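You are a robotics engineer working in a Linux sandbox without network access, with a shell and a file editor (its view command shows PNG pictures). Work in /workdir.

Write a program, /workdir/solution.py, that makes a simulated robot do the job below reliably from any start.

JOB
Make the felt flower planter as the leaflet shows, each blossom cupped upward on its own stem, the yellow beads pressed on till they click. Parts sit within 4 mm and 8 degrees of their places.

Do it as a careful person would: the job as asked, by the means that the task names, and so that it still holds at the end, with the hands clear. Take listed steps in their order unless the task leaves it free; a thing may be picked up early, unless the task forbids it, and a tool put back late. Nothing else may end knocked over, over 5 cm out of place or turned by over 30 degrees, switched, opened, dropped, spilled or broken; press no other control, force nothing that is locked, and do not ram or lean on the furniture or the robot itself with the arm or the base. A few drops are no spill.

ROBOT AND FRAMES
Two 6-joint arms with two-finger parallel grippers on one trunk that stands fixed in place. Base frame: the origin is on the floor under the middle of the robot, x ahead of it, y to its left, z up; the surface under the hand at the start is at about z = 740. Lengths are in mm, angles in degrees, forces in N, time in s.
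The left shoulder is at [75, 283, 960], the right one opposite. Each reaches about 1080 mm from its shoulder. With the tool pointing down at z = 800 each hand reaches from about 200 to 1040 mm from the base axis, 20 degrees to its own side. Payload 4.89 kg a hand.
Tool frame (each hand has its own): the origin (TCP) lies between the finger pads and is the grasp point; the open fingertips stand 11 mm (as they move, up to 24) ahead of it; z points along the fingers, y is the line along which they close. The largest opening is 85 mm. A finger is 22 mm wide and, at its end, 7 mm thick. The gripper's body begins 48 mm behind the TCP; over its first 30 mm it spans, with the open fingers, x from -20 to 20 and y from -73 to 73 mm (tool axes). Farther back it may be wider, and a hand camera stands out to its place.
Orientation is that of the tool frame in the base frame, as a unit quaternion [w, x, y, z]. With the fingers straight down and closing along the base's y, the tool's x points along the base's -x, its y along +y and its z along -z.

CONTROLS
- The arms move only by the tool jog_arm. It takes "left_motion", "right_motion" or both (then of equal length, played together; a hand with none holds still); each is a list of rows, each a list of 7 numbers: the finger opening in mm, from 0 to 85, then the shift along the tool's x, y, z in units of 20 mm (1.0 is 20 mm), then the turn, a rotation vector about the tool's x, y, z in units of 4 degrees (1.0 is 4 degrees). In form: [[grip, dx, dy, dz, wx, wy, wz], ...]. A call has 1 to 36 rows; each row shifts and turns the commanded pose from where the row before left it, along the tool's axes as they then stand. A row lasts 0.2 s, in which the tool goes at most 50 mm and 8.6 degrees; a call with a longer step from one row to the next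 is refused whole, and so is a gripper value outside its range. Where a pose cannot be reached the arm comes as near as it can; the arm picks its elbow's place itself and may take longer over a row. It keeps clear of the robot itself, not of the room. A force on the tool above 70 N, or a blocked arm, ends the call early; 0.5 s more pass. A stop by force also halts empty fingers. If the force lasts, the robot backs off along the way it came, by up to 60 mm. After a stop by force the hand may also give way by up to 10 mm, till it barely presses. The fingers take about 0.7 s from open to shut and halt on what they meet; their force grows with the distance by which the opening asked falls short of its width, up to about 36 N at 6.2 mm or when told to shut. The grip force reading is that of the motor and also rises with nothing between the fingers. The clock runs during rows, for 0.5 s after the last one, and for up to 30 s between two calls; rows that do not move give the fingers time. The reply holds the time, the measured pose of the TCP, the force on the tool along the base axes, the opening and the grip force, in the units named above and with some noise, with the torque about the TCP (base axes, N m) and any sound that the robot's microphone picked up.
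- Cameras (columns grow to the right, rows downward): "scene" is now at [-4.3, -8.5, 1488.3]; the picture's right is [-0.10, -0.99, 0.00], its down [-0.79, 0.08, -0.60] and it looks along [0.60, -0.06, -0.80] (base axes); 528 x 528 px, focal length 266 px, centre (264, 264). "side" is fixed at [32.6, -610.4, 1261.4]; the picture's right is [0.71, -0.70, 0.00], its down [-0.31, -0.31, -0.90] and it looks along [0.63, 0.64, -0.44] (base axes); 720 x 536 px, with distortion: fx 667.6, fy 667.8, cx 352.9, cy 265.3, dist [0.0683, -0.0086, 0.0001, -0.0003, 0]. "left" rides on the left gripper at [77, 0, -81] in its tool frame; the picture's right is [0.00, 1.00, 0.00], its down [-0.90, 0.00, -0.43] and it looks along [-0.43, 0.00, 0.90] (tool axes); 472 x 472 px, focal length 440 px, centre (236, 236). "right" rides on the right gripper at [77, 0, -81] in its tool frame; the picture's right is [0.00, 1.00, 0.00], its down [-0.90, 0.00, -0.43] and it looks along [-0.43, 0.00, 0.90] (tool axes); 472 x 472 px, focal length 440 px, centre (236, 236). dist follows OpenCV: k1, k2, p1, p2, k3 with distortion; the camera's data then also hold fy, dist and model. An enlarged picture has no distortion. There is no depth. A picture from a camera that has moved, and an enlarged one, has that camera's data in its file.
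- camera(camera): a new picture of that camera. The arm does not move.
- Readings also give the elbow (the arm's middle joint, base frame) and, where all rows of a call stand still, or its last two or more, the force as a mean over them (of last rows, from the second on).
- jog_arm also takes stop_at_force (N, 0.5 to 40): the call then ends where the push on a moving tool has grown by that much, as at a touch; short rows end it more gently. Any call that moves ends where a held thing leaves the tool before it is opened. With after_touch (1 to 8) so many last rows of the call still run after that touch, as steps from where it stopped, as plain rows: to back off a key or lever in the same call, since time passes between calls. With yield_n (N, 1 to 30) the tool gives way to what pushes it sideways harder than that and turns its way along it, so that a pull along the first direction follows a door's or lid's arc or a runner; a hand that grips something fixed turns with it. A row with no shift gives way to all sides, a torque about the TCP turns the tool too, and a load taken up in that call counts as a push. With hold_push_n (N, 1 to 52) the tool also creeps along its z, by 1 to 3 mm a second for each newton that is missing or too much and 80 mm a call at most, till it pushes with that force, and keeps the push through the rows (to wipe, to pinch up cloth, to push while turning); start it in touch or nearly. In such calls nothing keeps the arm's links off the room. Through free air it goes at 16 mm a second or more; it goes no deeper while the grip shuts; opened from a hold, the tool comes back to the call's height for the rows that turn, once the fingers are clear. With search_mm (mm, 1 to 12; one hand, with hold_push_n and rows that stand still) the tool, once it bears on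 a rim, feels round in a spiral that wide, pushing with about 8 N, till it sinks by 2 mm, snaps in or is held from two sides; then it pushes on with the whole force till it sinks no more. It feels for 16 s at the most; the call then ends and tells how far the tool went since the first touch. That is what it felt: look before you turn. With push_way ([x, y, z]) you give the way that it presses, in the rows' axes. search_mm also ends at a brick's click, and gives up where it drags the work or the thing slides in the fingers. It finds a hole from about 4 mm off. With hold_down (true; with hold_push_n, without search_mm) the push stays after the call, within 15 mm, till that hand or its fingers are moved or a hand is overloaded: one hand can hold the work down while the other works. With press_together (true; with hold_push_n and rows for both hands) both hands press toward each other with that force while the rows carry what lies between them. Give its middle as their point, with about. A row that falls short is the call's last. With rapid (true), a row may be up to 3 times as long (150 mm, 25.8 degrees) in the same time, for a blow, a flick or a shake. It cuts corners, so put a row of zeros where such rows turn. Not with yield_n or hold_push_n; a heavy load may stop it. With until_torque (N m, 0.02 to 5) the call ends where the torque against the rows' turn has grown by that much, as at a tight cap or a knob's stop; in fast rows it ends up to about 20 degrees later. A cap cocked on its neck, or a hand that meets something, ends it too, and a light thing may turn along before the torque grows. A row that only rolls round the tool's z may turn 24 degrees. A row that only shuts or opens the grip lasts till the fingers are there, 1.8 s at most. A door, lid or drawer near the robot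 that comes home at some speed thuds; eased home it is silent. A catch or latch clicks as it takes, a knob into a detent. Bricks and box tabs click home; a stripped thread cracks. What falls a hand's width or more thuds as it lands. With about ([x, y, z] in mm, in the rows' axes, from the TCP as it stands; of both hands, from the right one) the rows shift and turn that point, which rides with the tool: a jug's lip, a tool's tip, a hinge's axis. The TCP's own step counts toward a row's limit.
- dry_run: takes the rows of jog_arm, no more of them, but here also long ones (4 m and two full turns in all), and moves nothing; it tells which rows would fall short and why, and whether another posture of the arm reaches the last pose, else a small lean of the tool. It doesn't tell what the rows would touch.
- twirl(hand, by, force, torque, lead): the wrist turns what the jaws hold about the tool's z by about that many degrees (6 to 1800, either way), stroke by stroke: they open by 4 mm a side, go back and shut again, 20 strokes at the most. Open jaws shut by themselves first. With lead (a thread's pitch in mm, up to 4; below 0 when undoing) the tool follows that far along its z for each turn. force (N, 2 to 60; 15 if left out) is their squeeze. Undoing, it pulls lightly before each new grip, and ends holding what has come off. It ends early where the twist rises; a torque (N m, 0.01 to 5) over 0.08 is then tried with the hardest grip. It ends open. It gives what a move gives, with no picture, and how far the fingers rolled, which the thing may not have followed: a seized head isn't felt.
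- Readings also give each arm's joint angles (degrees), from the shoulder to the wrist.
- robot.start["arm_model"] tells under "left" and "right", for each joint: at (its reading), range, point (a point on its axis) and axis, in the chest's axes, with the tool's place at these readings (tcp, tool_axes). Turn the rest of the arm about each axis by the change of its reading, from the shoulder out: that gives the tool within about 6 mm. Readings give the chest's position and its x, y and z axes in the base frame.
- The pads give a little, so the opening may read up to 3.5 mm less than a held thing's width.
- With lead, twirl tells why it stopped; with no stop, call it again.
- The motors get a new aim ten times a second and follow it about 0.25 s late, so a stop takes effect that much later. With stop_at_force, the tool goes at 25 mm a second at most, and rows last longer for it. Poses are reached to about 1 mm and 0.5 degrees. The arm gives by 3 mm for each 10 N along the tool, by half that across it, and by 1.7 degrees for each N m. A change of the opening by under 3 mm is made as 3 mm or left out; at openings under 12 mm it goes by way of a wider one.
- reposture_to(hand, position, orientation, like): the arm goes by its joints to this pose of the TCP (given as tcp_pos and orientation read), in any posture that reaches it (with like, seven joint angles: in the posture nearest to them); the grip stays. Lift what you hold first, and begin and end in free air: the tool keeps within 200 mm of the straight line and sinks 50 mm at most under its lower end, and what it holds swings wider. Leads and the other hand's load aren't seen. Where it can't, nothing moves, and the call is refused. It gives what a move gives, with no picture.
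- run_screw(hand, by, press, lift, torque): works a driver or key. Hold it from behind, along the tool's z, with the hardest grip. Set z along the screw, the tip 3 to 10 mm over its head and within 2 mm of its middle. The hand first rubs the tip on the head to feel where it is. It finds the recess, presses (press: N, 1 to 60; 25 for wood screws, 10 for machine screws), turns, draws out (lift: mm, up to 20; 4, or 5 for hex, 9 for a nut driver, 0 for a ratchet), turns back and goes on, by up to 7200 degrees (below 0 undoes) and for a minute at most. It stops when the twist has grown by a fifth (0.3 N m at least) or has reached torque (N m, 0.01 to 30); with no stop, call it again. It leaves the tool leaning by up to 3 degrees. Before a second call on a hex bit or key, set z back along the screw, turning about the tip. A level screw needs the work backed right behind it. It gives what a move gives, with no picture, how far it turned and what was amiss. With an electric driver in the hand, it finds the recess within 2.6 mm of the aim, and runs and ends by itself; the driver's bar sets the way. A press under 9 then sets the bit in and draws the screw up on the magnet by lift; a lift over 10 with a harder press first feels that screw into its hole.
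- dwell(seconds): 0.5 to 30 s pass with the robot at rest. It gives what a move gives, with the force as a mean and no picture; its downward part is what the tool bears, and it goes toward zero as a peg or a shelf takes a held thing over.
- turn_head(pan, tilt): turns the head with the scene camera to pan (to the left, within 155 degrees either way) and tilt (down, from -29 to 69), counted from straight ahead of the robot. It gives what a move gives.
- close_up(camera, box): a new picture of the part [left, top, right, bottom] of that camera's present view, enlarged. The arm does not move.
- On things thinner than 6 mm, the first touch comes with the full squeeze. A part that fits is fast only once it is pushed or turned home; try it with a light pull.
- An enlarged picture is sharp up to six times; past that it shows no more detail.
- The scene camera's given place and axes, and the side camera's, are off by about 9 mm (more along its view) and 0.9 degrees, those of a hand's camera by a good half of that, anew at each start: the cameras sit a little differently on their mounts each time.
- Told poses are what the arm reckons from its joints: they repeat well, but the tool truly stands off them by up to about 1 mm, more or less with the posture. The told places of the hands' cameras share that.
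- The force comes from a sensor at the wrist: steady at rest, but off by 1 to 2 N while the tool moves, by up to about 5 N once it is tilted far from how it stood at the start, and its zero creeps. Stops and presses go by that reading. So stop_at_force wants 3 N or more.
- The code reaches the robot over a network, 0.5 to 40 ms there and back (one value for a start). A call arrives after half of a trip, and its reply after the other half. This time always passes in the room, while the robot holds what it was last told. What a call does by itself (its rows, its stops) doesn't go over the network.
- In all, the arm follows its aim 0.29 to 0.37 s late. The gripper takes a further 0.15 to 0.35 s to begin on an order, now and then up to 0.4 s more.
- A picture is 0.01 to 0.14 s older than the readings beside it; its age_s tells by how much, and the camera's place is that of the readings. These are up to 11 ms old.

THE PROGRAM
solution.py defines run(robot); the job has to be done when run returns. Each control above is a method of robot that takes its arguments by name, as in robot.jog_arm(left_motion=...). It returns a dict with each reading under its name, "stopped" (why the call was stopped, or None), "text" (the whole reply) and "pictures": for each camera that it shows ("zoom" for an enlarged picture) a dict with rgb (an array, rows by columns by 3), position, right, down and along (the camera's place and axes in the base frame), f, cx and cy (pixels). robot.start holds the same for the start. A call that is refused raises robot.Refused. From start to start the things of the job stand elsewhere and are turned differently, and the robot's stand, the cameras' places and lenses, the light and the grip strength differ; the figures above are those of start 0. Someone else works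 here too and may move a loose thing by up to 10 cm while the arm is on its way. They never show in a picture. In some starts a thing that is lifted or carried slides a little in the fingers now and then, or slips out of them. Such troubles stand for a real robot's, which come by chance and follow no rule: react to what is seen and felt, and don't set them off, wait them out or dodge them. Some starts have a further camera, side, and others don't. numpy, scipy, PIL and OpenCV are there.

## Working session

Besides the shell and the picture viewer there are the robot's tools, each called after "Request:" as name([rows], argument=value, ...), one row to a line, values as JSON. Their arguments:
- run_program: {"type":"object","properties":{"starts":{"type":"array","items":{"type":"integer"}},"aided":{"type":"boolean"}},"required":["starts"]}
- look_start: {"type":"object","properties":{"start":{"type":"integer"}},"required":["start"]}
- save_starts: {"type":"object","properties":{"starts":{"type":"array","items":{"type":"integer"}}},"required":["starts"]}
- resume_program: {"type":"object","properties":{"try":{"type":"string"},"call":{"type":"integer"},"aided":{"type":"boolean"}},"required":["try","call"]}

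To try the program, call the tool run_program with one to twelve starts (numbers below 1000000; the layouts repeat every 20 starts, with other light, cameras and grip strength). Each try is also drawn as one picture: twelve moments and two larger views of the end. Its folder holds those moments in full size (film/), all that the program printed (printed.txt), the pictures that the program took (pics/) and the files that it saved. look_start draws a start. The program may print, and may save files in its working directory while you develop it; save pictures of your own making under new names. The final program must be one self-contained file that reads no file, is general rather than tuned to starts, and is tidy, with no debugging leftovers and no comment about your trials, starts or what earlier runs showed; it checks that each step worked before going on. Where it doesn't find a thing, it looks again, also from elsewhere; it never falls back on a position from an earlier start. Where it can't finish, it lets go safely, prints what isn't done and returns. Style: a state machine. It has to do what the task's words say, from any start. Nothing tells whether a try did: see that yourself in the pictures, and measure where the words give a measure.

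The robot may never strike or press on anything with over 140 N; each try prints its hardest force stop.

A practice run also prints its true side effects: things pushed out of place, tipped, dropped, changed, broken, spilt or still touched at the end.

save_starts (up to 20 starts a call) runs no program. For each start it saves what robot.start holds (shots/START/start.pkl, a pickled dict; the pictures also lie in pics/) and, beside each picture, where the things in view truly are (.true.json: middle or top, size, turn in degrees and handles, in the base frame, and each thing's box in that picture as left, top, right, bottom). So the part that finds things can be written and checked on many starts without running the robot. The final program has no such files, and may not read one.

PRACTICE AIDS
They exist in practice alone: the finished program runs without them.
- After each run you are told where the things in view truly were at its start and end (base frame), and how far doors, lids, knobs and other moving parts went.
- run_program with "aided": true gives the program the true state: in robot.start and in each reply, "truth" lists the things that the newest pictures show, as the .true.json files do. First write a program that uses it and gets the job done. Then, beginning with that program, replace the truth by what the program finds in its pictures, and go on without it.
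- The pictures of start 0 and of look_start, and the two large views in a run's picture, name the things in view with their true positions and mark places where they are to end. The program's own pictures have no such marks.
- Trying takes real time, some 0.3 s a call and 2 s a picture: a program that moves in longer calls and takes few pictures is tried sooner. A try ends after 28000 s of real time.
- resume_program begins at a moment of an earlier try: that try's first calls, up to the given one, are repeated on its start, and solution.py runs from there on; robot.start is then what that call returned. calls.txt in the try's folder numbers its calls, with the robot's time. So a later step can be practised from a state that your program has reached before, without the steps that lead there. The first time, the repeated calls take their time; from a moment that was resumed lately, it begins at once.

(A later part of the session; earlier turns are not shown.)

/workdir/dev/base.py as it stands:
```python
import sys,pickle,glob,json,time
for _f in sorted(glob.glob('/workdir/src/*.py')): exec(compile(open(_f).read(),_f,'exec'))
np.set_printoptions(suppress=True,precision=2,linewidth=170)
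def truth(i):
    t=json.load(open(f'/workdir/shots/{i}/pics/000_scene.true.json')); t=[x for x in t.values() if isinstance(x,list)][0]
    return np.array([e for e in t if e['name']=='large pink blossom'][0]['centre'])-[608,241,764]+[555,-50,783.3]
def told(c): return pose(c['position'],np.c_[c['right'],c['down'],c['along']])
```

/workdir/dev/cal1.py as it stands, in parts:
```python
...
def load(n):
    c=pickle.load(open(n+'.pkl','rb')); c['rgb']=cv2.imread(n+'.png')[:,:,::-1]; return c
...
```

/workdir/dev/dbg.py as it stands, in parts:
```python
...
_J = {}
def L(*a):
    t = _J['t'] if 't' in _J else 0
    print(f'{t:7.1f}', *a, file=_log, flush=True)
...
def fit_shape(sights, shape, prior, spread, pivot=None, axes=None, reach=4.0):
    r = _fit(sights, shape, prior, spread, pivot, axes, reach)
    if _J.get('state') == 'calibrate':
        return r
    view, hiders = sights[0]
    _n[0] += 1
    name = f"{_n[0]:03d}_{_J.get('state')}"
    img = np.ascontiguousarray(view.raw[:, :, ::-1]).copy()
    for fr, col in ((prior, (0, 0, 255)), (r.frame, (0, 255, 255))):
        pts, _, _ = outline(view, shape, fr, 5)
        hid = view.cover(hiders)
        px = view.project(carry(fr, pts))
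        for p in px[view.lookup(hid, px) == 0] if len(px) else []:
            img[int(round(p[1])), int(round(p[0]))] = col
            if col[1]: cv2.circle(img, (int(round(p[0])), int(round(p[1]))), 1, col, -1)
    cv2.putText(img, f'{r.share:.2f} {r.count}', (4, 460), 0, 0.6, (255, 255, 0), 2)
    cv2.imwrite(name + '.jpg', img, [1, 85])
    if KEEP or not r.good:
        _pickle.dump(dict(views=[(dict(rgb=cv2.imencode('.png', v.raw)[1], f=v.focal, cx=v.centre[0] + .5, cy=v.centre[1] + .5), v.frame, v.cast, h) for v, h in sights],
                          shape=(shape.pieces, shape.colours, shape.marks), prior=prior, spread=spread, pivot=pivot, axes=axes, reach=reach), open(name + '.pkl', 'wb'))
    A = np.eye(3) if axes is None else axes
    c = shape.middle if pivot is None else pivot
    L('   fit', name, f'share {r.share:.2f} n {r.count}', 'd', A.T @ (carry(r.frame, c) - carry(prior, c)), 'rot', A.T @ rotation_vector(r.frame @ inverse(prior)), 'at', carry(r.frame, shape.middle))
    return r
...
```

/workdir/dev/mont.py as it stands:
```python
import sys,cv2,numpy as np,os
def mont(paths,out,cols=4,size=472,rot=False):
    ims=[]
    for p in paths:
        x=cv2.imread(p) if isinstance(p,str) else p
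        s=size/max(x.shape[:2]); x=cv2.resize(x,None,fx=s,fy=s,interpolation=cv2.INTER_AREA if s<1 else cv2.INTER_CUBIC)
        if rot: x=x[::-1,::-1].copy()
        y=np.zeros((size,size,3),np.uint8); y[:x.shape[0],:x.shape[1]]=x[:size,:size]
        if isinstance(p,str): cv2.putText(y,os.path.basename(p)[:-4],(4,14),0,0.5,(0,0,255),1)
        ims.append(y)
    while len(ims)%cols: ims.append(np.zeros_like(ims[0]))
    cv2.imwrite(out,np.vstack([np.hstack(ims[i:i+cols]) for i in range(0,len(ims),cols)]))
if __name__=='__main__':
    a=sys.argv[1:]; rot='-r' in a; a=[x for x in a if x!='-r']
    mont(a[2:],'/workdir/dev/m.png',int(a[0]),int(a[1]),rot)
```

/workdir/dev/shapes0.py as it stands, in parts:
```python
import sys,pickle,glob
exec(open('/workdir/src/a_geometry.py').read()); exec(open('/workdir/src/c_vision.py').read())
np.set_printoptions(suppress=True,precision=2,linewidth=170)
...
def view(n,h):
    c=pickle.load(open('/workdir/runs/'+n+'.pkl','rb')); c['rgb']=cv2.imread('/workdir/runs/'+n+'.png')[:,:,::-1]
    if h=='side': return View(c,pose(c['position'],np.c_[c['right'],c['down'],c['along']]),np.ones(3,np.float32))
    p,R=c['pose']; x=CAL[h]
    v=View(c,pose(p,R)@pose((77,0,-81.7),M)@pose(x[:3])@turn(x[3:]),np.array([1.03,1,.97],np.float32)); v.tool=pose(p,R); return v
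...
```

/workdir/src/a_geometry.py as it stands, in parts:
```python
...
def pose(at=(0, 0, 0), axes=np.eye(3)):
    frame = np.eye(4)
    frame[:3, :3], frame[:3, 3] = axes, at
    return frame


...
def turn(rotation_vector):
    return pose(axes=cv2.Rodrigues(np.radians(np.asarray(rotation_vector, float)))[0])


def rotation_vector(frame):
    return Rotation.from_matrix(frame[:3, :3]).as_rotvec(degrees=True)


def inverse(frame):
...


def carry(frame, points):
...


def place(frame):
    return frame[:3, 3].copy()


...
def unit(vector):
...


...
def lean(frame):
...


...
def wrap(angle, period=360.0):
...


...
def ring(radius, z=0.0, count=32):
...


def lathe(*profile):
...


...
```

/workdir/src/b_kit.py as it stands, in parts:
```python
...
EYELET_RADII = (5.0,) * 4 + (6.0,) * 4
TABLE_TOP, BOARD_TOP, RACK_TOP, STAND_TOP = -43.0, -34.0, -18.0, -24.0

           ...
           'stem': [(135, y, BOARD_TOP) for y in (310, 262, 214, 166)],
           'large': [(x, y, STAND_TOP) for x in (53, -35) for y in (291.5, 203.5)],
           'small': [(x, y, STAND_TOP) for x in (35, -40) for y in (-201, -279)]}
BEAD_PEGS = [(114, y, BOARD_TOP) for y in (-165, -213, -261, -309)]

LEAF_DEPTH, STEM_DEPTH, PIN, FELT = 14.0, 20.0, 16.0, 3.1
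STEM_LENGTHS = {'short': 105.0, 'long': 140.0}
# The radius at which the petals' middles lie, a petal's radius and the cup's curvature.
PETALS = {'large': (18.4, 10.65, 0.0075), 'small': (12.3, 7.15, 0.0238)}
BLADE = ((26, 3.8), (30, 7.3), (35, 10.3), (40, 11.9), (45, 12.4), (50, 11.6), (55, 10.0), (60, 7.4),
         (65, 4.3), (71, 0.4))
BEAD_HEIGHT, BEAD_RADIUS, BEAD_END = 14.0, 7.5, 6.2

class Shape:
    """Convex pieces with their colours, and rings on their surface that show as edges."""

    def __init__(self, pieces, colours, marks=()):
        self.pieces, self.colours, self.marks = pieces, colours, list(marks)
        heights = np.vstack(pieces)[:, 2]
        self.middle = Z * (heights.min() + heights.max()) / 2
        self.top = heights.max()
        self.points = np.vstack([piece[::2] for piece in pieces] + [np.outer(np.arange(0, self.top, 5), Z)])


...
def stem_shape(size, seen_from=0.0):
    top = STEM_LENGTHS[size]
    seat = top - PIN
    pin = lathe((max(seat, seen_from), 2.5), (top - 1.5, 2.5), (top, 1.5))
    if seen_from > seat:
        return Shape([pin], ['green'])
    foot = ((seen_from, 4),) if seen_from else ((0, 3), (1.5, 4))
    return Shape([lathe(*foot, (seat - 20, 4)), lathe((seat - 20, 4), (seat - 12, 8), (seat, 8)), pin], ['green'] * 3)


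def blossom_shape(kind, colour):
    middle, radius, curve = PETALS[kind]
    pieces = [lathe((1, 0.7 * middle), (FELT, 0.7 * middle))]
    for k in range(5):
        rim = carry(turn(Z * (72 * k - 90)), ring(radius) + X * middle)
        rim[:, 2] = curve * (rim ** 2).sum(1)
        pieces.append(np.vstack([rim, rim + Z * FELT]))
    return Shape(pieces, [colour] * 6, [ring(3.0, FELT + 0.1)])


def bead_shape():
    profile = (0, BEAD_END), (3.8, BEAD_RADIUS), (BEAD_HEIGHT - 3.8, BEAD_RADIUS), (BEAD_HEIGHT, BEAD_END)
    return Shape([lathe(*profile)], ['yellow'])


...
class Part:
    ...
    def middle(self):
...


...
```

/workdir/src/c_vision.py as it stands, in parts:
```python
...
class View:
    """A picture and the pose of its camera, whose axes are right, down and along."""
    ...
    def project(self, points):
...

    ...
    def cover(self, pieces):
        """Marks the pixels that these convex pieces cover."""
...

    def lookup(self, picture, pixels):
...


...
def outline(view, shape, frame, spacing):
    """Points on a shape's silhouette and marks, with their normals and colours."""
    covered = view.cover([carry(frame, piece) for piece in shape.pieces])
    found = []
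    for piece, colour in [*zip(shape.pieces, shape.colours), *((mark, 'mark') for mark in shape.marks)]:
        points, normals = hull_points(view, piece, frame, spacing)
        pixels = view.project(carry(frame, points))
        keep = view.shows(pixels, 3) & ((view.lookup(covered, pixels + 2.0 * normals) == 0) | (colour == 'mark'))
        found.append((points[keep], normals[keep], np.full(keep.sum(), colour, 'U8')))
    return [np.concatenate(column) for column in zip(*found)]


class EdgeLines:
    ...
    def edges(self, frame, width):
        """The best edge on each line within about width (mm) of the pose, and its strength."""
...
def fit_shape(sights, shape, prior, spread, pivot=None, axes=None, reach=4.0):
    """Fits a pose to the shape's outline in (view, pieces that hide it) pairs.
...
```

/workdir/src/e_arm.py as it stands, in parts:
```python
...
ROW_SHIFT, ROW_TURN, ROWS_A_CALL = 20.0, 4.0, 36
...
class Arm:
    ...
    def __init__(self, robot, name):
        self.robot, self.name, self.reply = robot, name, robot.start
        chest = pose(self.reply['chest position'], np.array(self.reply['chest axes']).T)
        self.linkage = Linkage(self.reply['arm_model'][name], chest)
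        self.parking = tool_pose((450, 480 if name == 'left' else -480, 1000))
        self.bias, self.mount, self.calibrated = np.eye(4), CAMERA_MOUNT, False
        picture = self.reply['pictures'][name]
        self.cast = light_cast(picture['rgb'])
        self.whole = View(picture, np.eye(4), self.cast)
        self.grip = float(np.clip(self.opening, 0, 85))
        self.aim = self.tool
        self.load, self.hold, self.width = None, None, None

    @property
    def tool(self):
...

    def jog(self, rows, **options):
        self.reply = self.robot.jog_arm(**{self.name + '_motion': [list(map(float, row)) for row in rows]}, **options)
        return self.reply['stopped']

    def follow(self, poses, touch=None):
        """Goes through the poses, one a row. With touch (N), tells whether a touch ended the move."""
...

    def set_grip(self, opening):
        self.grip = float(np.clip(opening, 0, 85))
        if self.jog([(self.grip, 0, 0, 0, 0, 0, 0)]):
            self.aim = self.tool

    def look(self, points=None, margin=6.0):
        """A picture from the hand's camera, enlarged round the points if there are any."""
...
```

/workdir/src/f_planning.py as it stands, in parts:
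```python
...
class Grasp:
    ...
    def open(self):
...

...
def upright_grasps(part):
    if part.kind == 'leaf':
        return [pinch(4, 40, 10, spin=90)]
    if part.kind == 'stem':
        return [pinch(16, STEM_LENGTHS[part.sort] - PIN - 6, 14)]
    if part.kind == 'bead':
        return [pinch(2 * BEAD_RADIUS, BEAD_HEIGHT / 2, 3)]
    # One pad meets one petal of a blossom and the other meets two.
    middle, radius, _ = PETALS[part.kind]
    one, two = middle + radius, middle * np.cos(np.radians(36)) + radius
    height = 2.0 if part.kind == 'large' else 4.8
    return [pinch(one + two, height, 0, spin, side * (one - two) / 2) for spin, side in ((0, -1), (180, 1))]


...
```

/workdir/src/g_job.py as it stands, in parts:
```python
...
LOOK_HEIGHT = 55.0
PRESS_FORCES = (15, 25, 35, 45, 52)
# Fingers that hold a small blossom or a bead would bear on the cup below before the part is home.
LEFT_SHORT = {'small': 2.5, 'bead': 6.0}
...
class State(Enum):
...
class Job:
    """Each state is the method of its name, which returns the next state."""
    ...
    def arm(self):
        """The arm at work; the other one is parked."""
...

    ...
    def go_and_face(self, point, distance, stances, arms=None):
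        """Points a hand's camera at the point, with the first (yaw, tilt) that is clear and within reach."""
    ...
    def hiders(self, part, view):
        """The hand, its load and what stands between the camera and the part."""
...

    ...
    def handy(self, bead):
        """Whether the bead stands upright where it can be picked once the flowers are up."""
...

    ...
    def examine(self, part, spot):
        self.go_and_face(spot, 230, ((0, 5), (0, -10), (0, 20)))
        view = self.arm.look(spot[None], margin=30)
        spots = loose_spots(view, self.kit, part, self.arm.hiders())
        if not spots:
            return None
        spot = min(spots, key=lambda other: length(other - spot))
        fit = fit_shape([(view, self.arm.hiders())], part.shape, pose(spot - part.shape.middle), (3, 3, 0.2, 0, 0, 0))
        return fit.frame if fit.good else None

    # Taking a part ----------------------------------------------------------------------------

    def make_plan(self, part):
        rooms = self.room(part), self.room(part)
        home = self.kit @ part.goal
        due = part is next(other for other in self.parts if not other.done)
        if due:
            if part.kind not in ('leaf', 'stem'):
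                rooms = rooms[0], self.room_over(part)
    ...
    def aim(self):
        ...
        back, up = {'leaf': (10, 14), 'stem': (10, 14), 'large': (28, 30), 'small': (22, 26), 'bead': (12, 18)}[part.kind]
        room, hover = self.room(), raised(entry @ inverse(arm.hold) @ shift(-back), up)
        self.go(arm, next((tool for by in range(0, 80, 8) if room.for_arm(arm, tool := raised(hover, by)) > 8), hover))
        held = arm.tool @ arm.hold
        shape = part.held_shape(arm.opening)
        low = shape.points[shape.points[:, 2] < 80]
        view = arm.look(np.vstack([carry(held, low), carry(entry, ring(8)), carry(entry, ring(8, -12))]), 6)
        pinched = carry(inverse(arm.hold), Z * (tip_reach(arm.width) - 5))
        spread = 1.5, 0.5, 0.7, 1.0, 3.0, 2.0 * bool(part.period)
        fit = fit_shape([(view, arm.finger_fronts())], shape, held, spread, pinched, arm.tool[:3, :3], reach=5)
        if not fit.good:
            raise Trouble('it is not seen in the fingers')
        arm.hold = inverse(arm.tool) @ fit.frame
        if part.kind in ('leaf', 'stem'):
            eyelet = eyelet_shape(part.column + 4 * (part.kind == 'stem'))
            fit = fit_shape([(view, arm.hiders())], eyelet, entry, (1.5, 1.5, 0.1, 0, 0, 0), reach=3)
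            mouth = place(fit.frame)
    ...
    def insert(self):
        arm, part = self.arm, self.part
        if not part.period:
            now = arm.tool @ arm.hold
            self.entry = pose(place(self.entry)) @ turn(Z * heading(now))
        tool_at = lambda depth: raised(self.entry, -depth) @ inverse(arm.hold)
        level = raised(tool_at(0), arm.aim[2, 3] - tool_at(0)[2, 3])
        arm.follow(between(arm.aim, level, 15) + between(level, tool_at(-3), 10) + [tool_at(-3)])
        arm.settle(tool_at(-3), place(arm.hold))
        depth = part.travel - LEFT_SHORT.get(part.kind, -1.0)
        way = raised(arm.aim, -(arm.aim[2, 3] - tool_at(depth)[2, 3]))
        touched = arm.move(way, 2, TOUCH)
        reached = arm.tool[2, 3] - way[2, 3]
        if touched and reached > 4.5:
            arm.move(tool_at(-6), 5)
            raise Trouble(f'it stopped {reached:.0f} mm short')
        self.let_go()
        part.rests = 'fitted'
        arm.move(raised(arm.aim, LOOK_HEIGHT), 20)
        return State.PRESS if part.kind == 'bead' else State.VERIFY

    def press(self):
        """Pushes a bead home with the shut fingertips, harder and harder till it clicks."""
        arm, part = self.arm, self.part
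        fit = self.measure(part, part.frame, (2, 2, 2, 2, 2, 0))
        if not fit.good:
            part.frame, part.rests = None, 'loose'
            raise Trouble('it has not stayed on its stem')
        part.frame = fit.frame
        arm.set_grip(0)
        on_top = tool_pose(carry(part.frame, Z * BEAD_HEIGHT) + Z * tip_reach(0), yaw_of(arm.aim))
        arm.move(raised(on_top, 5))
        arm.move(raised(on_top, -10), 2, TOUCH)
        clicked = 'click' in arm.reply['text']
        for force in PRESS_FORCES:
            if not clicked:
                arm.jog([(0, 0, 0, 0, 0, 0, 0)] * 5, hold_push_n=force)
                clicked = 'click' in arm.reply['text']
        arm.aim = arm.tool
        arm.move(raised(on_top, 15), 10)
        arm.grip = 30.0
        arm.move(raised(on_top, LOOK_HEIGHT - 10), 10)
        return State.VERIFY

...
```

View /workdir/dev/m.png

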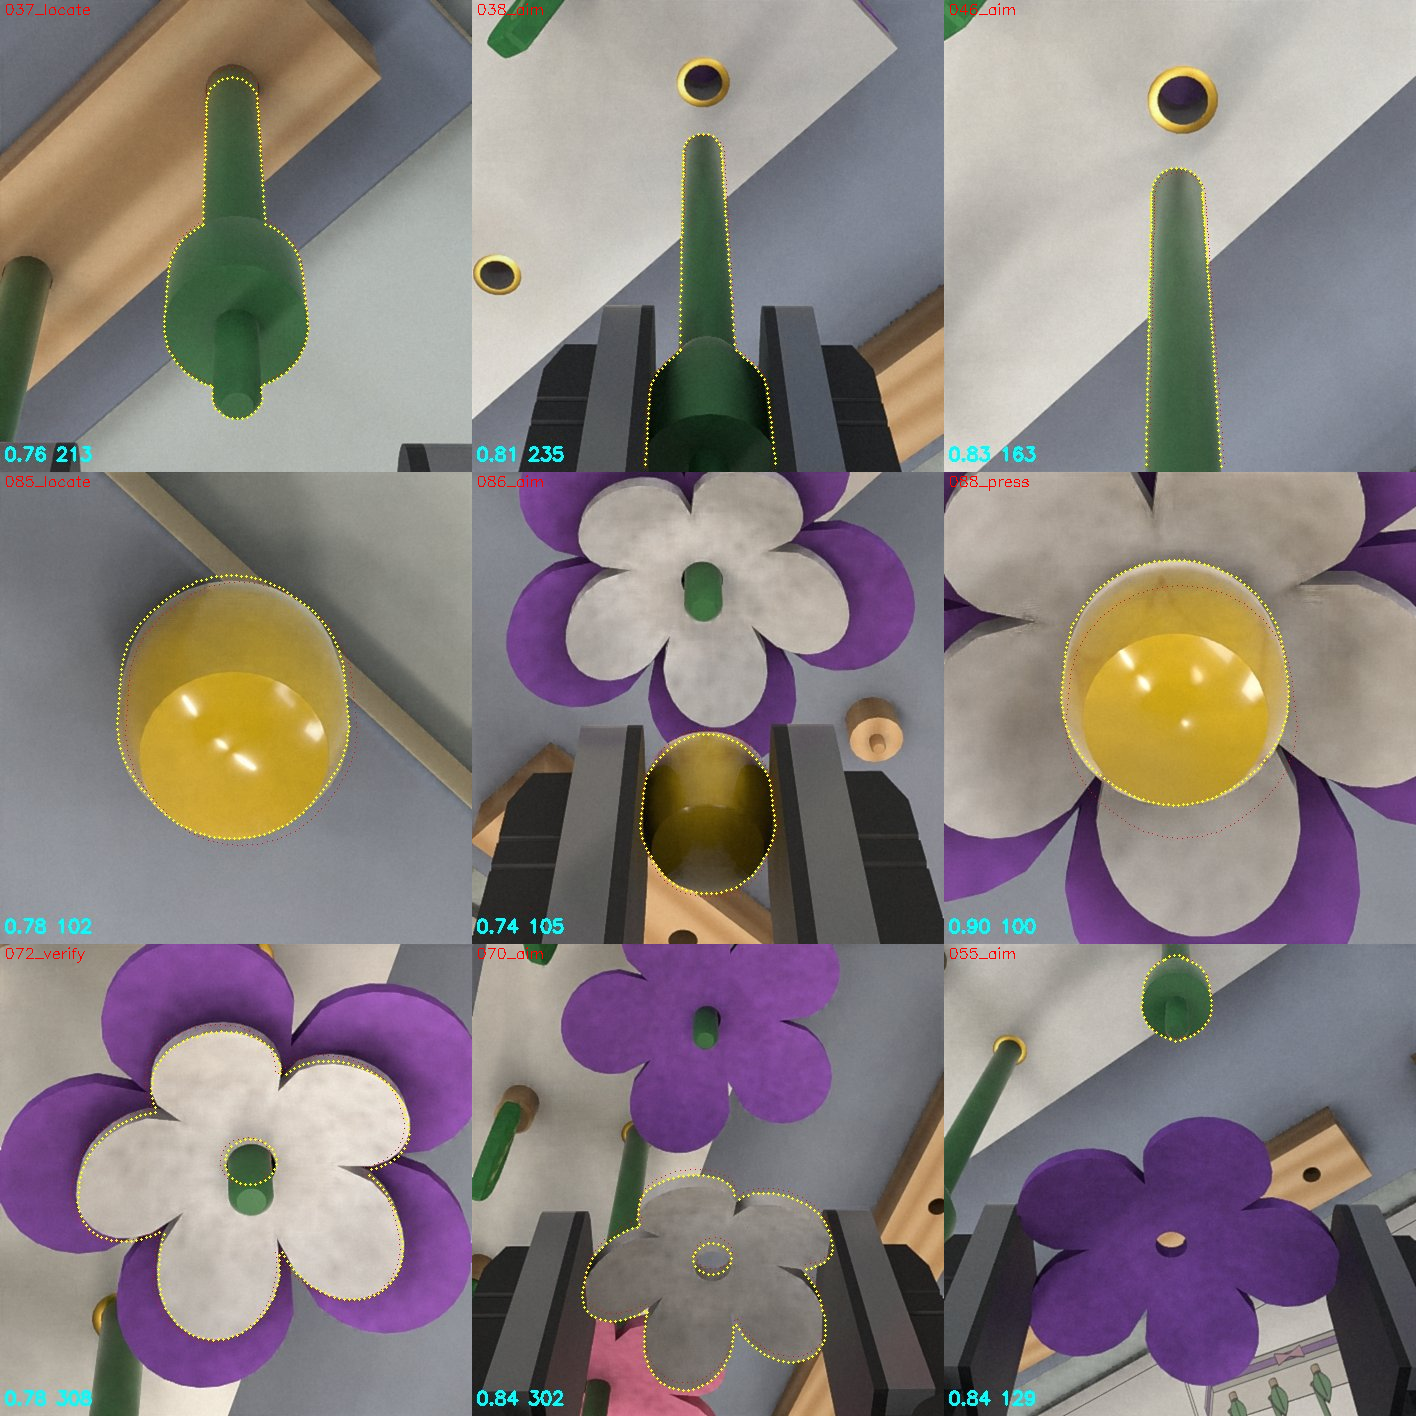

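```bash
cd /workdir; cat >> dev/base.py <<'E'
def load_fit(f):
    d=pickle.load(open(f,'rb')); sights=[]
    for p,fr,cast,h in d['views']:
        p=dict(p); p['rgb']=cv2.imdecode(p['rgb'],1); v=View(p,fr,cast); v.raw=p['rgb']; sights.append((v,h))
    d['sights']=sights; d['shape']=Shape(*d['shape']); return d
def refit(d,shape=None,**kw):
    a=dict(prior=d['prior'],spread=d['spread'],pivot=d['pivot'],axes=d['axes'],reach=d['reach']); a.update(kw)
    shape=shape or d['shape']
    r=fit_shape(d['sights'],shape,**a)
    A=np.eye(3) if a['axes'] is None else a['axes']; c=shape.middle if a['pivot'] is None else a['pivot']
    return r,A.T@(carry(r.frame,c)-carry(a['prior'],c)),A.T@rotation_vector(r.frame@inverse(a['prior']))
def draw(view,shape,frame,hiders=(),up=1):
    img=cv2.resize(np.ascontiguousarray(view.raw[:,:,::-1]),None,fx=up,fy=up,interpolation=cv2.INTER_CUBIC)
    pts,_,_=outline(view,shape,frame,5); px=view.project(carry(frame,pts))
    for p in px[view.lookup(view.cover(hiders),px)==0]:
        q=np.round((p+.5)*up-.5).astype(int); cv2.circle(img,tuple(q.tolist()),1,(0,0,255),-1)
    return img
def load_view(f):
    p,fr,cast,tool,kit=pickle.load(open(f[:-4]+'.pkl','rb')); p['rgb']=cv2.imread(f[:-4]+'.png')[:,:,::-1].copy()
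    v=View(p,fr,cast); v.raw=p['rgb']; v.tool=tool; v.kit=kit; return v
E
cat > dev/s2.py <<'E'
from base import *
from mont import mont
R='/workdir/runs/010_start0/'
def stem(top,seen,r=8,cyl=12,cone=8,ch=1.5,rs=4,rp=2.5,r0=4):
    seat=top-16
    pin=lathe((seat,rp),(top-ch,rp),(top,rp-1))
    foot=((seen,rs),) if seen else ((0,3),(1.5,rs))
    return Shape([lathe(*foot,(seat-cyl-cone,rs)),lathe((seat-cyl-cone,r0),(seat-cyl,r),(seat,r)),pin],['green']*3)
S=[('037_locate',105,12),('041_locate',105,12),('045_locate',140,12),('040_verify',105,17),('048_verify',140,17),('038_aim',105,0),('042_aim',105,0)]
D=[(load_fit(R+n+'.pkl'),t,s) for n,t,s in S]
def ev(show=False,**k):
    tot=0
    for d,t,s in D:
        r,dp,dr=refit(d,stem(t,s,**k)); tot+=r.share
        if show: print(round(r.share,2),dp,dr)
    return tot/len(D)
print(ev(True))
for k in (dict(r=7.85),dict(cyl=10),dict(cyl=14),dict(cone=6),dict(cone=10),dict(cyl=13,cone=5),dict(ch=1),dict(ch=2.5),dict(rs=3.9),dict(rp=2.4)): print(k,round(ev(**k),3))
ims=[]
for d,t,s in D[::3]+D[5:6]:
    sh=stem(t,s); r,_,_=refit(d,sh); ims.append(draw(d['sights'][0][0],sh,r.frame,up=2))
mont(ims[:2],'m.png',2,944)
E
cd dev; python3 s2.py
```

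```text
0.76 [ 1.57 -1.44  0.15] [-0.8  -0.89  0.  ]
0.87 [ 0.81 -1.4   0.2 ] [-0.53 -0.59  0.  ]
0.77 [ 1.44 -1.76  0.18] [-0.66 -0.67  0.  ]
0.9 [ 0.14 -0.47  0.87] [-0.13 -0.1   0.76]
0.89 [ 0.29 -0.29  0.67] [-0.21 -0.23  0.44]
0.81 [-1.66 -0.02  1.8 ] [ 0.38  0.84 -0.  ]
0.78 [-0.98 -0.64  1.71] [-0.05  0.77 -0.  ]
0.8238280687348049
{'r': 7.85} 0.806
{'cyl': 10} 0.768
{'cyl': 14} 0.794
{'cone': 6} 0.821
{'cone': 10} 0.82
{'cyl': 13, 'cone': 5} 0.803
{'ch': 1} 0.798
{'ch': 2.5} 0.852
{'rs': 3.9} 0.794
{'rp': 2.4} 0.844
```

View /workdir/dev/m.png

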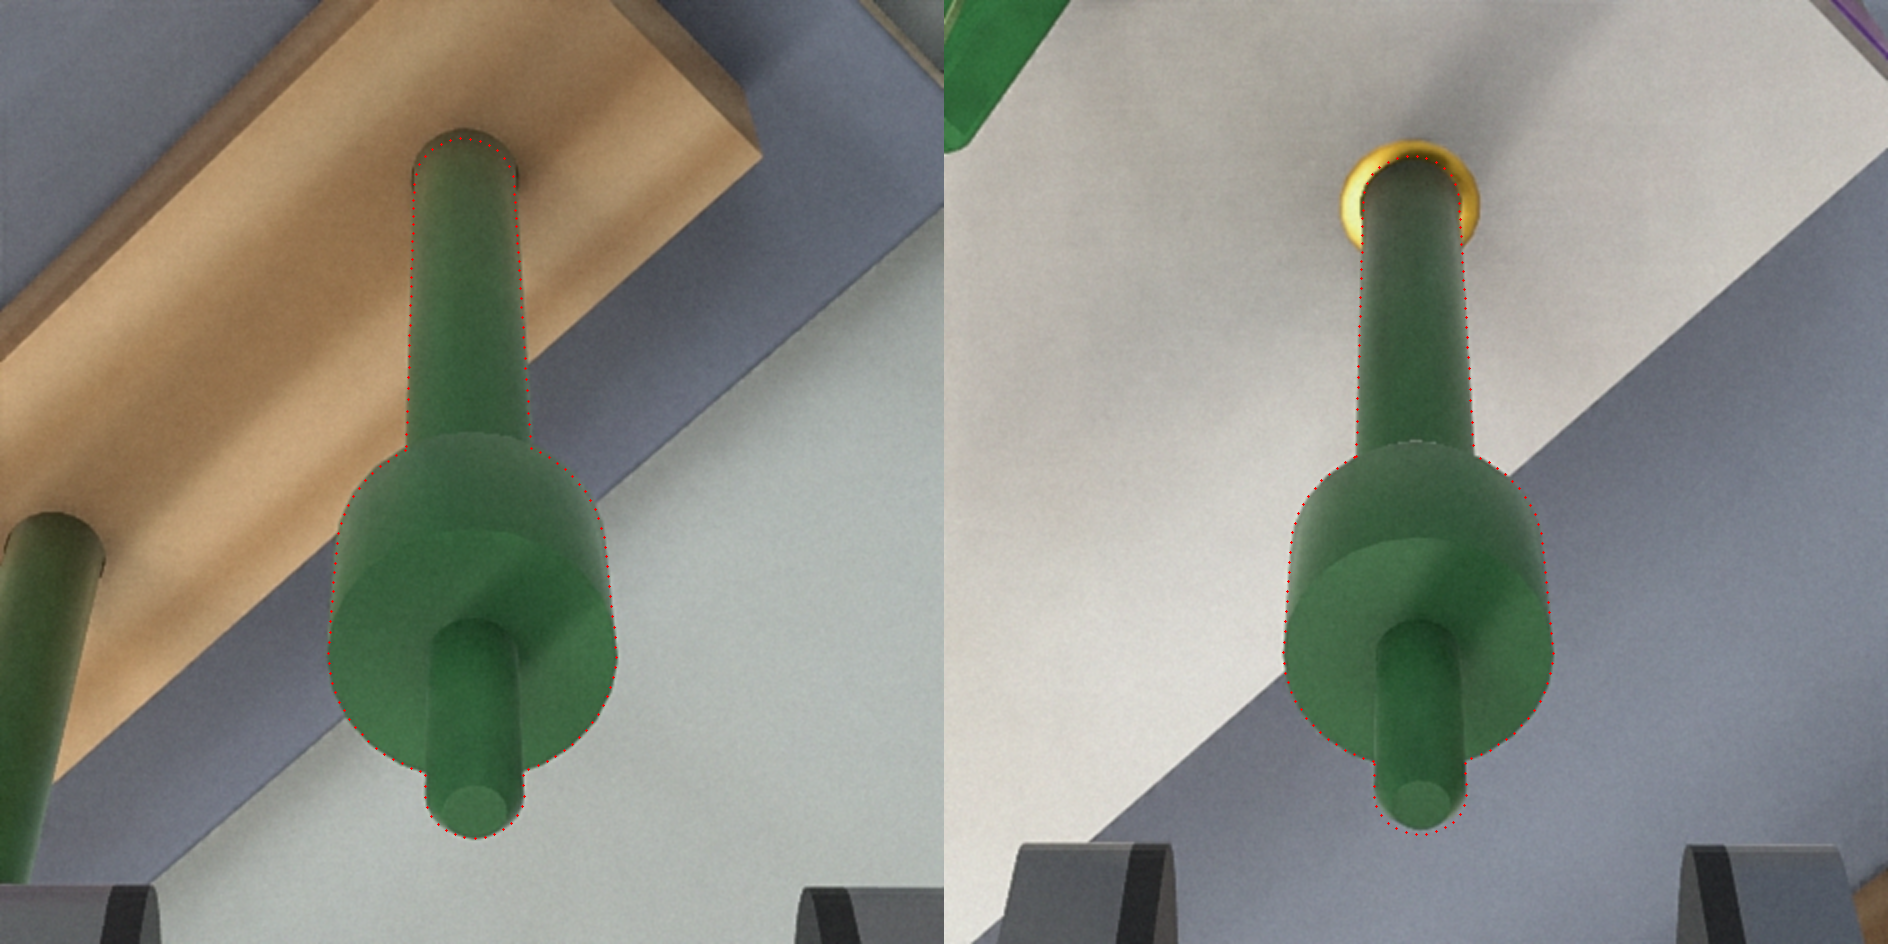

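```bash
cd /workdir; cat > dev/s3.py <<'E'
from base import *
from mont import mont
R='/workdir/runs/010_start0/'
def bead(e=6.2,r=7.5,c=3.8,h=14,mark=True,curved=False,e0=None):
    if curved: prof=[(z,e+(r-e)*np.sin(np.pi*z/h)**curved) for z in np.linspace(0,h,9)]
    else: prof=(0,e0 or e),(c,r),(h-c,r),(h,e)
    return Shape([lathe(*prof)],['yellow'],[ring(e,h)] if mark else [])
D=[load_fit(R+n+'.pkl') for n in ('085_locate','036_locate','088_press','086_aim','029_search','035_search')]
def ev(show=False,**k):
    tot=[]
    for d in D:
        r,dp,dr=refit(d,bead(**k)); tot.append(r.share)
        if show: print(round(r.share,2),dp,dr)
    return np.array(tot),np.mean(tot).round(3)
print(ev(True))
for k in (dict(e=6),dict(e=5.8),dict(e=6,c=3),dict(e=6,c=4.5),dict(e=6,c=5.5),dict(e=6,curved=1),dict(e=6,curved=.7),dict(e=6,r=7.4),dict(e=6,h=13.5),dict(e=6,e0=5.5),dict(e=6,e0=6.5)): print(k,ev(**k))
ims=[]
for d in D[:4]:
    sh=bead(e=6); r,_,_=refit(d,sh); ims.append(draw(d['sights'][0][0],sh,r.frame,up=2)[150:850,120:820])
mont(ims,'m.png',2,700)
E
cd dev; python3 s3.py
```

```text
0.76 [ 0.11 -0.69 -0.12] [0. 0. 0.]
0.78 [ 0.03 -0.02 -0.12] [0. 0. 0.]
0.93 [ 0.68  0.13 -6.98] [-1.56  1.44 -0.  ]
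0.84 [-1.88 -0.07  2.77] [-0.18  0.11 -0.  ]
0.82 [-0.69  0.08 -0.04] [0. 0. 0.]
0.83 [-0.59 -0.03 -0.04] [0. 0. 0.]
(array([0.76, 0.78, 0.93, 0.84, 0.82, 0.83]), np.float64(0.826))
{'e': 6} (array([0.91, 0.93, 0.94, 0.79, 0.89, 0.91]), np.float64(0.894))
{'e': 5.8} (array([0.79, 0.81, 0.84, 0.78, 0.8 , 0.83]), np.float64(0.809))
{'e': 6, 'c': 3} (array([0.88, 0.89, 0.78, 0.78, 0.84, 0.88]), np.float64(0.843))
{'e': 6, 'c': 4.5} (array([0.89, 0.92, 0.94, 0.82, 0.9 , 0.9 ]), np.float64(0.894))
{'e': 6, 'c': 5.5} (array([0.86, 0.89, 0.93, 0.82, 0.87, 0.91]), np.float64(0.878))
{'e': 6, 'curved': 1} (array([0.88, 0.89, 0.92, 0.83, 0.87, 0.91]), np.float64(0.884))
{'e': 6, 'curved': 0.7} (array([0.88, 0.91, 0.92, 0.84, 0.89, 0.88]), np.float64(0.885))
{'e': 6, 'r': 7.4} (array([0.91, 0.94, 0.94, 0.82, 0.89, 0.89]), np.float64(0.897))
{'e': 6, 'h': 13.5} (array([0.86, 0.89, 0.94, 0.81, 0.87, 0.88]), np.float64(0.875))
{'e': 6, 'e0': 5.5} (array([0.9 , 0.93, 0.94, 0.79, 0.89, 0.91]), np.float64(0.894))
{'e': 6, 'e0': 6.5} (array([0.87, 0.9 , 0.94, 0.83, 0.89, 0.91]), np.float64(0.89))
```

View /workdir/dev/m.png

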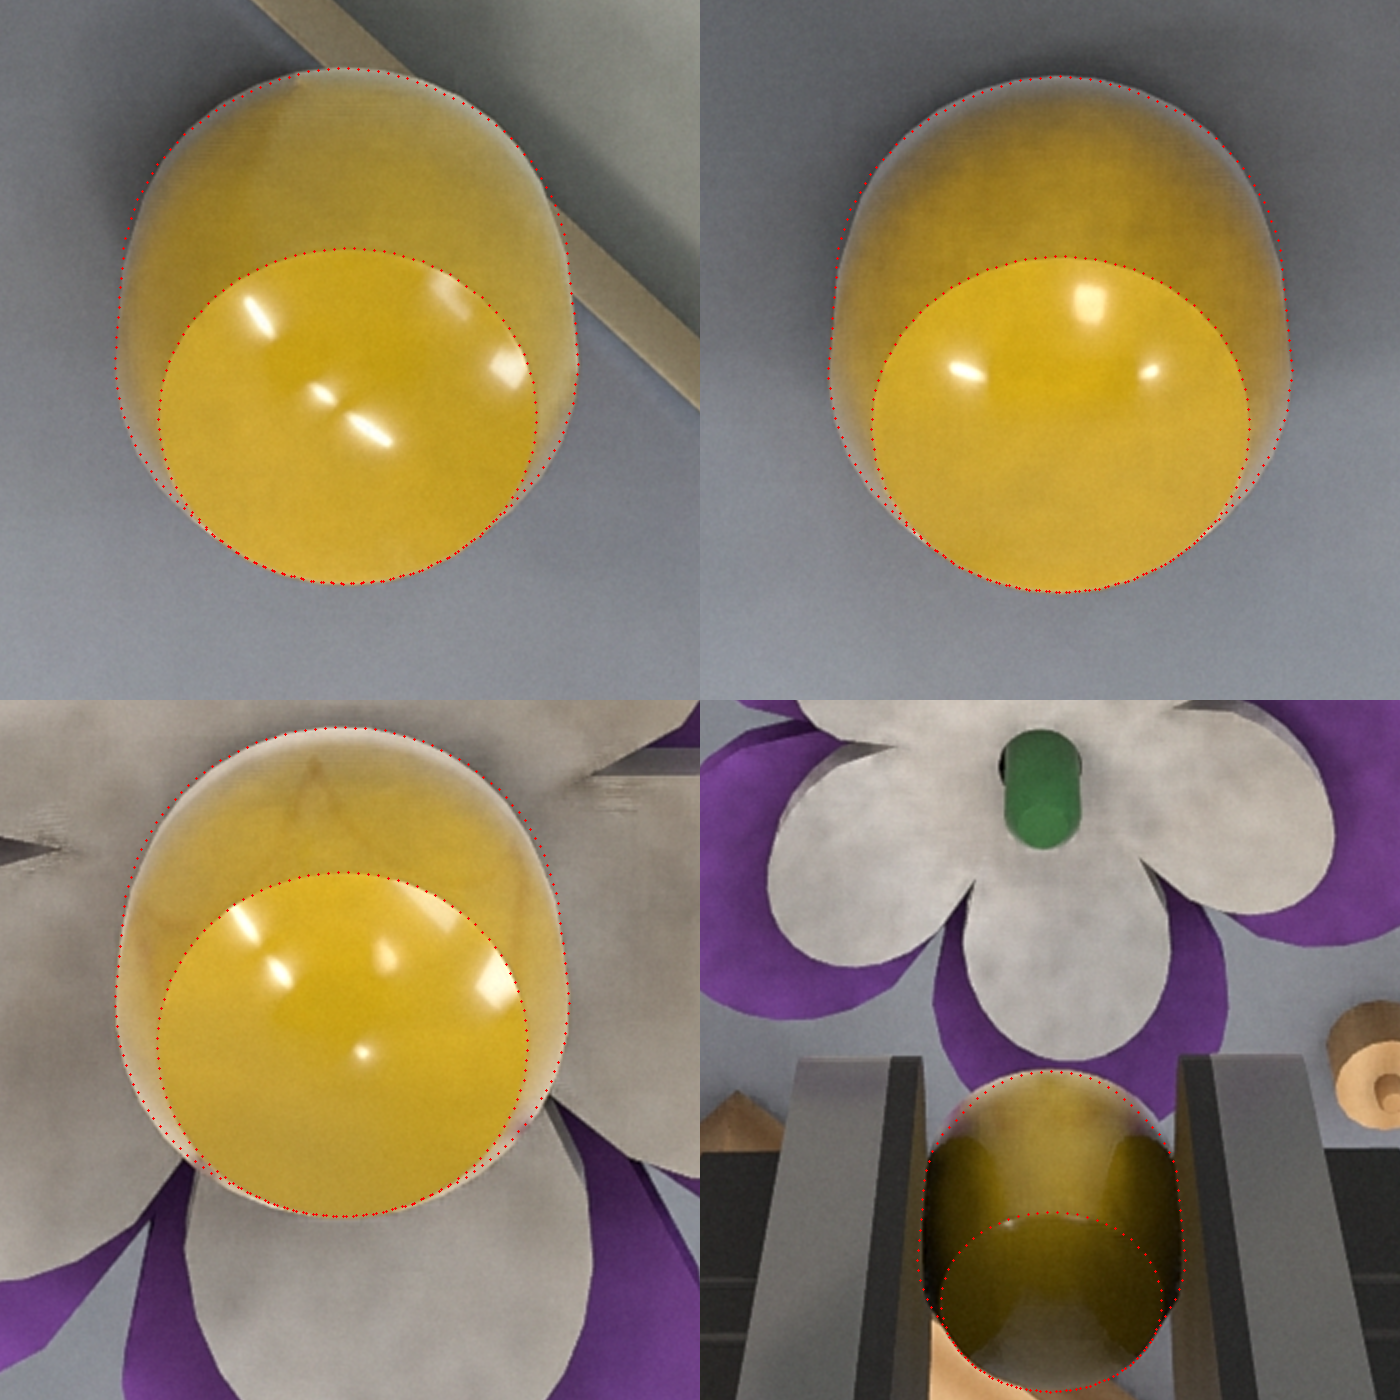

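```bash
cd /workdir
python3 - <<'E'
p='src/b_kit.py'; s=open(p).read()
s=s.replace("-43.0, -34.0, -18.0, -24.0","-43.0, -34.0, -18.0, -24.8")
s=s.replace("for y in (291.5, 203.5)","for y in (293, 205)").replace("for y in (-201, -279)","for y in (-200, -278)")
s=s.replace("(top - 1.5, 2.5), (top, 1.5))","(top - 2.5, 2.5), (top, 1.5))")
s=s.replace("14.0, 20.0, 16.0, 3.1","14.0, 20.0, 16.0, 3.0")
s=s.replace('''# The radius at which the petals' middles lie, a petal's radius and the cup's curvature.
PETALS = {'large': (18.4, 10.65, 0.0075), 'small': (12.3, 7.15, 0.0238)}''','''# The radius at which the petals' middles lie, a petal's radius, and the cup's curvature and rise.
PETALS = {'large': (18.4, 10.65, 0.0075, 0.8), 'small': (12.3, 7.15, 0.0238, -0.3)}''')
s=s.replace("middle, radius, curve = PETALS[kind]","middle, radius, curve, rise = PETALS[kind]").replace("rim[:, 2] = curve * (rim ** 2).sum(1)","rim[:, 2] = rise + curve * (rim ** 2).sum(1)")
s=s.replace("[ring(3.0, FELT + 0.1)])","[(ring(3.0, FELT + 0.3), Z), (ring(3.0), -Z)])")
s=s.replace("14.0, 7.5, 6.2","14.0, 7.45, 6.0")
s=s.replace('''    profile = (0, BEAD_END), (3.8, BEAD_RADIUS), (BEAD_HEIGHT - 3.8, BEAD_RADIUS), (BEAD_HEIGHT, BEAD_END)
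    return Shape([lathe(*profile)], ['yellow'])''','''    profile = (0, BEAD_END), (4.2, BEAD_RADIUS), (BEAD_HEIGHT - 4.2, BEAD_RADIUS), (BEAD_HEIGHT, BEAD_END)
    return Shape([lathe(*profile)], ['yellow'], [(ring(BEAD_END, BEAD_HEIGHT), Z), (ring(BEAD_END), -Z)])''')
s=s.replace('"""Convex pieces with their colours, and rings on their surface that show as edges."""','"""Convex pieces with their colours, and marks: rings that show as edges, with the way they face."""')
open(p,'w').write(s)
p='src/c_vision.py'; s=open(p).read()
s=s.replace('''    found = []
    for piece, colour in [*zip(shape.pieces, shape.colours), *((mark, 'mark') for mark in shape.marks)]:''','''    to_camera = unit(carry(inverse(frame), place(view.frame)))
    marks = [(mark, 'mark') for mark, facing in shape.marks if facing @ to_camera > 0.2]
    found = []
    for piece, colour in [*zip(shape.pieces, shape.colours), *marks]:''')
open(p,'w').write(s)
p='src/f_planning.py'; s=open(p).read()
s=s.replace("middle, radius, _ = PETALS[part.kind]","middle, radius = PETALS[part.kind][:2]").replace("2.0 if part.kind == 'large' else 4.8","2.8 if part.kind == 'large' else 4.6")
open(p,'w').write(s)
p='src/e_arm.py'; s=open(p).read()
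s=s.replace("        self.load, self.hold, self.width = None, None, None\n","        self.load, self.hold, self.width = None, None, None\n        self.clicked = False\n")
s=s.replace("""**options)
        return self.reply['stopped']""","""**options)
        sounds = self.reply['text'].partition('heard:')[2].partition('\\n')[0]
        self.clicked |= 'snap' in sounds or 'click' in sounds
        return self.reply['stopped']""")
s=s.replace('''    def set_grip(self''','''    def push(self, force, target):
        """Presses along the tool with this force for a second, keeping over the target."""
        aside = place(inverse(self.tool) @ target) * (1, 1, 0)
        self.jog([(self.grip, *aside / ROW_SHIFT, 0, 0, 0)] + [(self.grip, 0, 0, 0, 0, 0, 0)] * 4, hold_push_n=force)
        return aside

    def set_grip(self''')
open(p,'w').write(s)
p='src/g_job.py'; s=open(p).read()
s=s.replace("PRESS_FORCES = (15, 25, 35, 45, 52)","PRESS_FORCES = (16, 24, 32, 42, 52)")
a=s.index("        clicked = 'click' in arm.reply"); b=s.index("        arm.grip = 30.0")
s=s[:a]+'''        leaning = np.zeros(3)
        for force in PRESS_FORCES:
            if not arm.clicked:
                leaning += arm.push(force, on_top)
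        arm.jog([(0, *(-leaning - Z * 25) / 5 / ROW_SHIFT, 0, 0, 0)] * 5)
        arm.aim = arm.tool
'''+s[b:]
s=s.replace("        depth = part.travel - LEFT_SHORT","        arm.clicked = False\n        depth = part.travel - LEFT_SHORT")
s=s.replace("spread = 1.5, 0.5, 0.7, 1.0, 3.0, 2.0 * bool(part.period)","spread = 1.5, 0.5, 1.0 if part.blossom else 0.1, 1.0, 3.0, 2.0 * bool(part.period)")
a=s.index("        fit = fit_shape([(view, self.arm.hiders())], part.shape, pose(spot"); b=s.index("    # Taking a part")
s=s[:a]+'''        priors = [pose(spot) @ rest @ pose(-part.shape.middle)
                  for rest in [np.eye(4)] + [turn(Z * yaw) @ turn(Y * -90) for yaw in range(0, 180, 20)]]
        fits = [fit_shape([(view, self.arm.hiders())], part.shape, prior, (3, 3, 0.1, 0, 0, 10), reach=2.5) for prior in priors]
        fit = max(fits, key=lambda fit: fit.share)
        return fit.frame if fit.good else None

'''+s[b:]
s=s.replace("self.go_and_face(spot, 230, ((0, 5), (0, -10), (0, 20)))","self.go_and_face(spot, 200, ((0, 5), (0, -10), (0, 20)))").replace("spot[None], margin=30","spot[None], margin=22")
open(p,'w').write(s)
p='dev/dbg.py'; s=open(p).read()
s=s.replace("    if _J.get('state') == 'calibrate':\n        return r","    if _J.get('state') == 'calibrate':\n        return r\n    if _J.get('state') == 'search' and not _J.get('all'):\n        L(f'     hyp {r.share:.2f} {r.count} axis', r.frame[:3, 2], 'at', carry(r.frame, shape.middle))\n        return r")
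open(p,'w').write(s)
E
cat > dev/t2.py <<'E'
TRIES = 1
def _choose(self):
    _J['state'] = 'search'
    for p in self.parts:
        if p.kind == 'bead' and p.frame is None:
            self.part = p
            return State.SEARCH
    for p in self.parts[-4:]:
        print(carry(inverse(self.kit), p.middle()).round(), p.frame[:3, 2].round(2), self.handy(p))
        if lean(p.frame) > 30:
            h = wrap(np.degrees(np.arctan2(p.frame[1, 2], p.frame[0, 2])), 180)
            for y in (h, wrap(h + 180)):
                if self.go_and_face(p.middle(), 190, [(np.clip(y, -160, 160), t) for t in (-12, 0)]):
                    self.arm.look(p.middle()[None], 16)
    return State.END
Job.choose = _choose
def _calibrate(self, f=Job.calibrate):
    r = f(self)
    return State.CHOOSE
Job.calibrate = _calibrate
E
dev/build.sh dev/dbg.py dev/t2.py
```

```text
1551 solution.py
```

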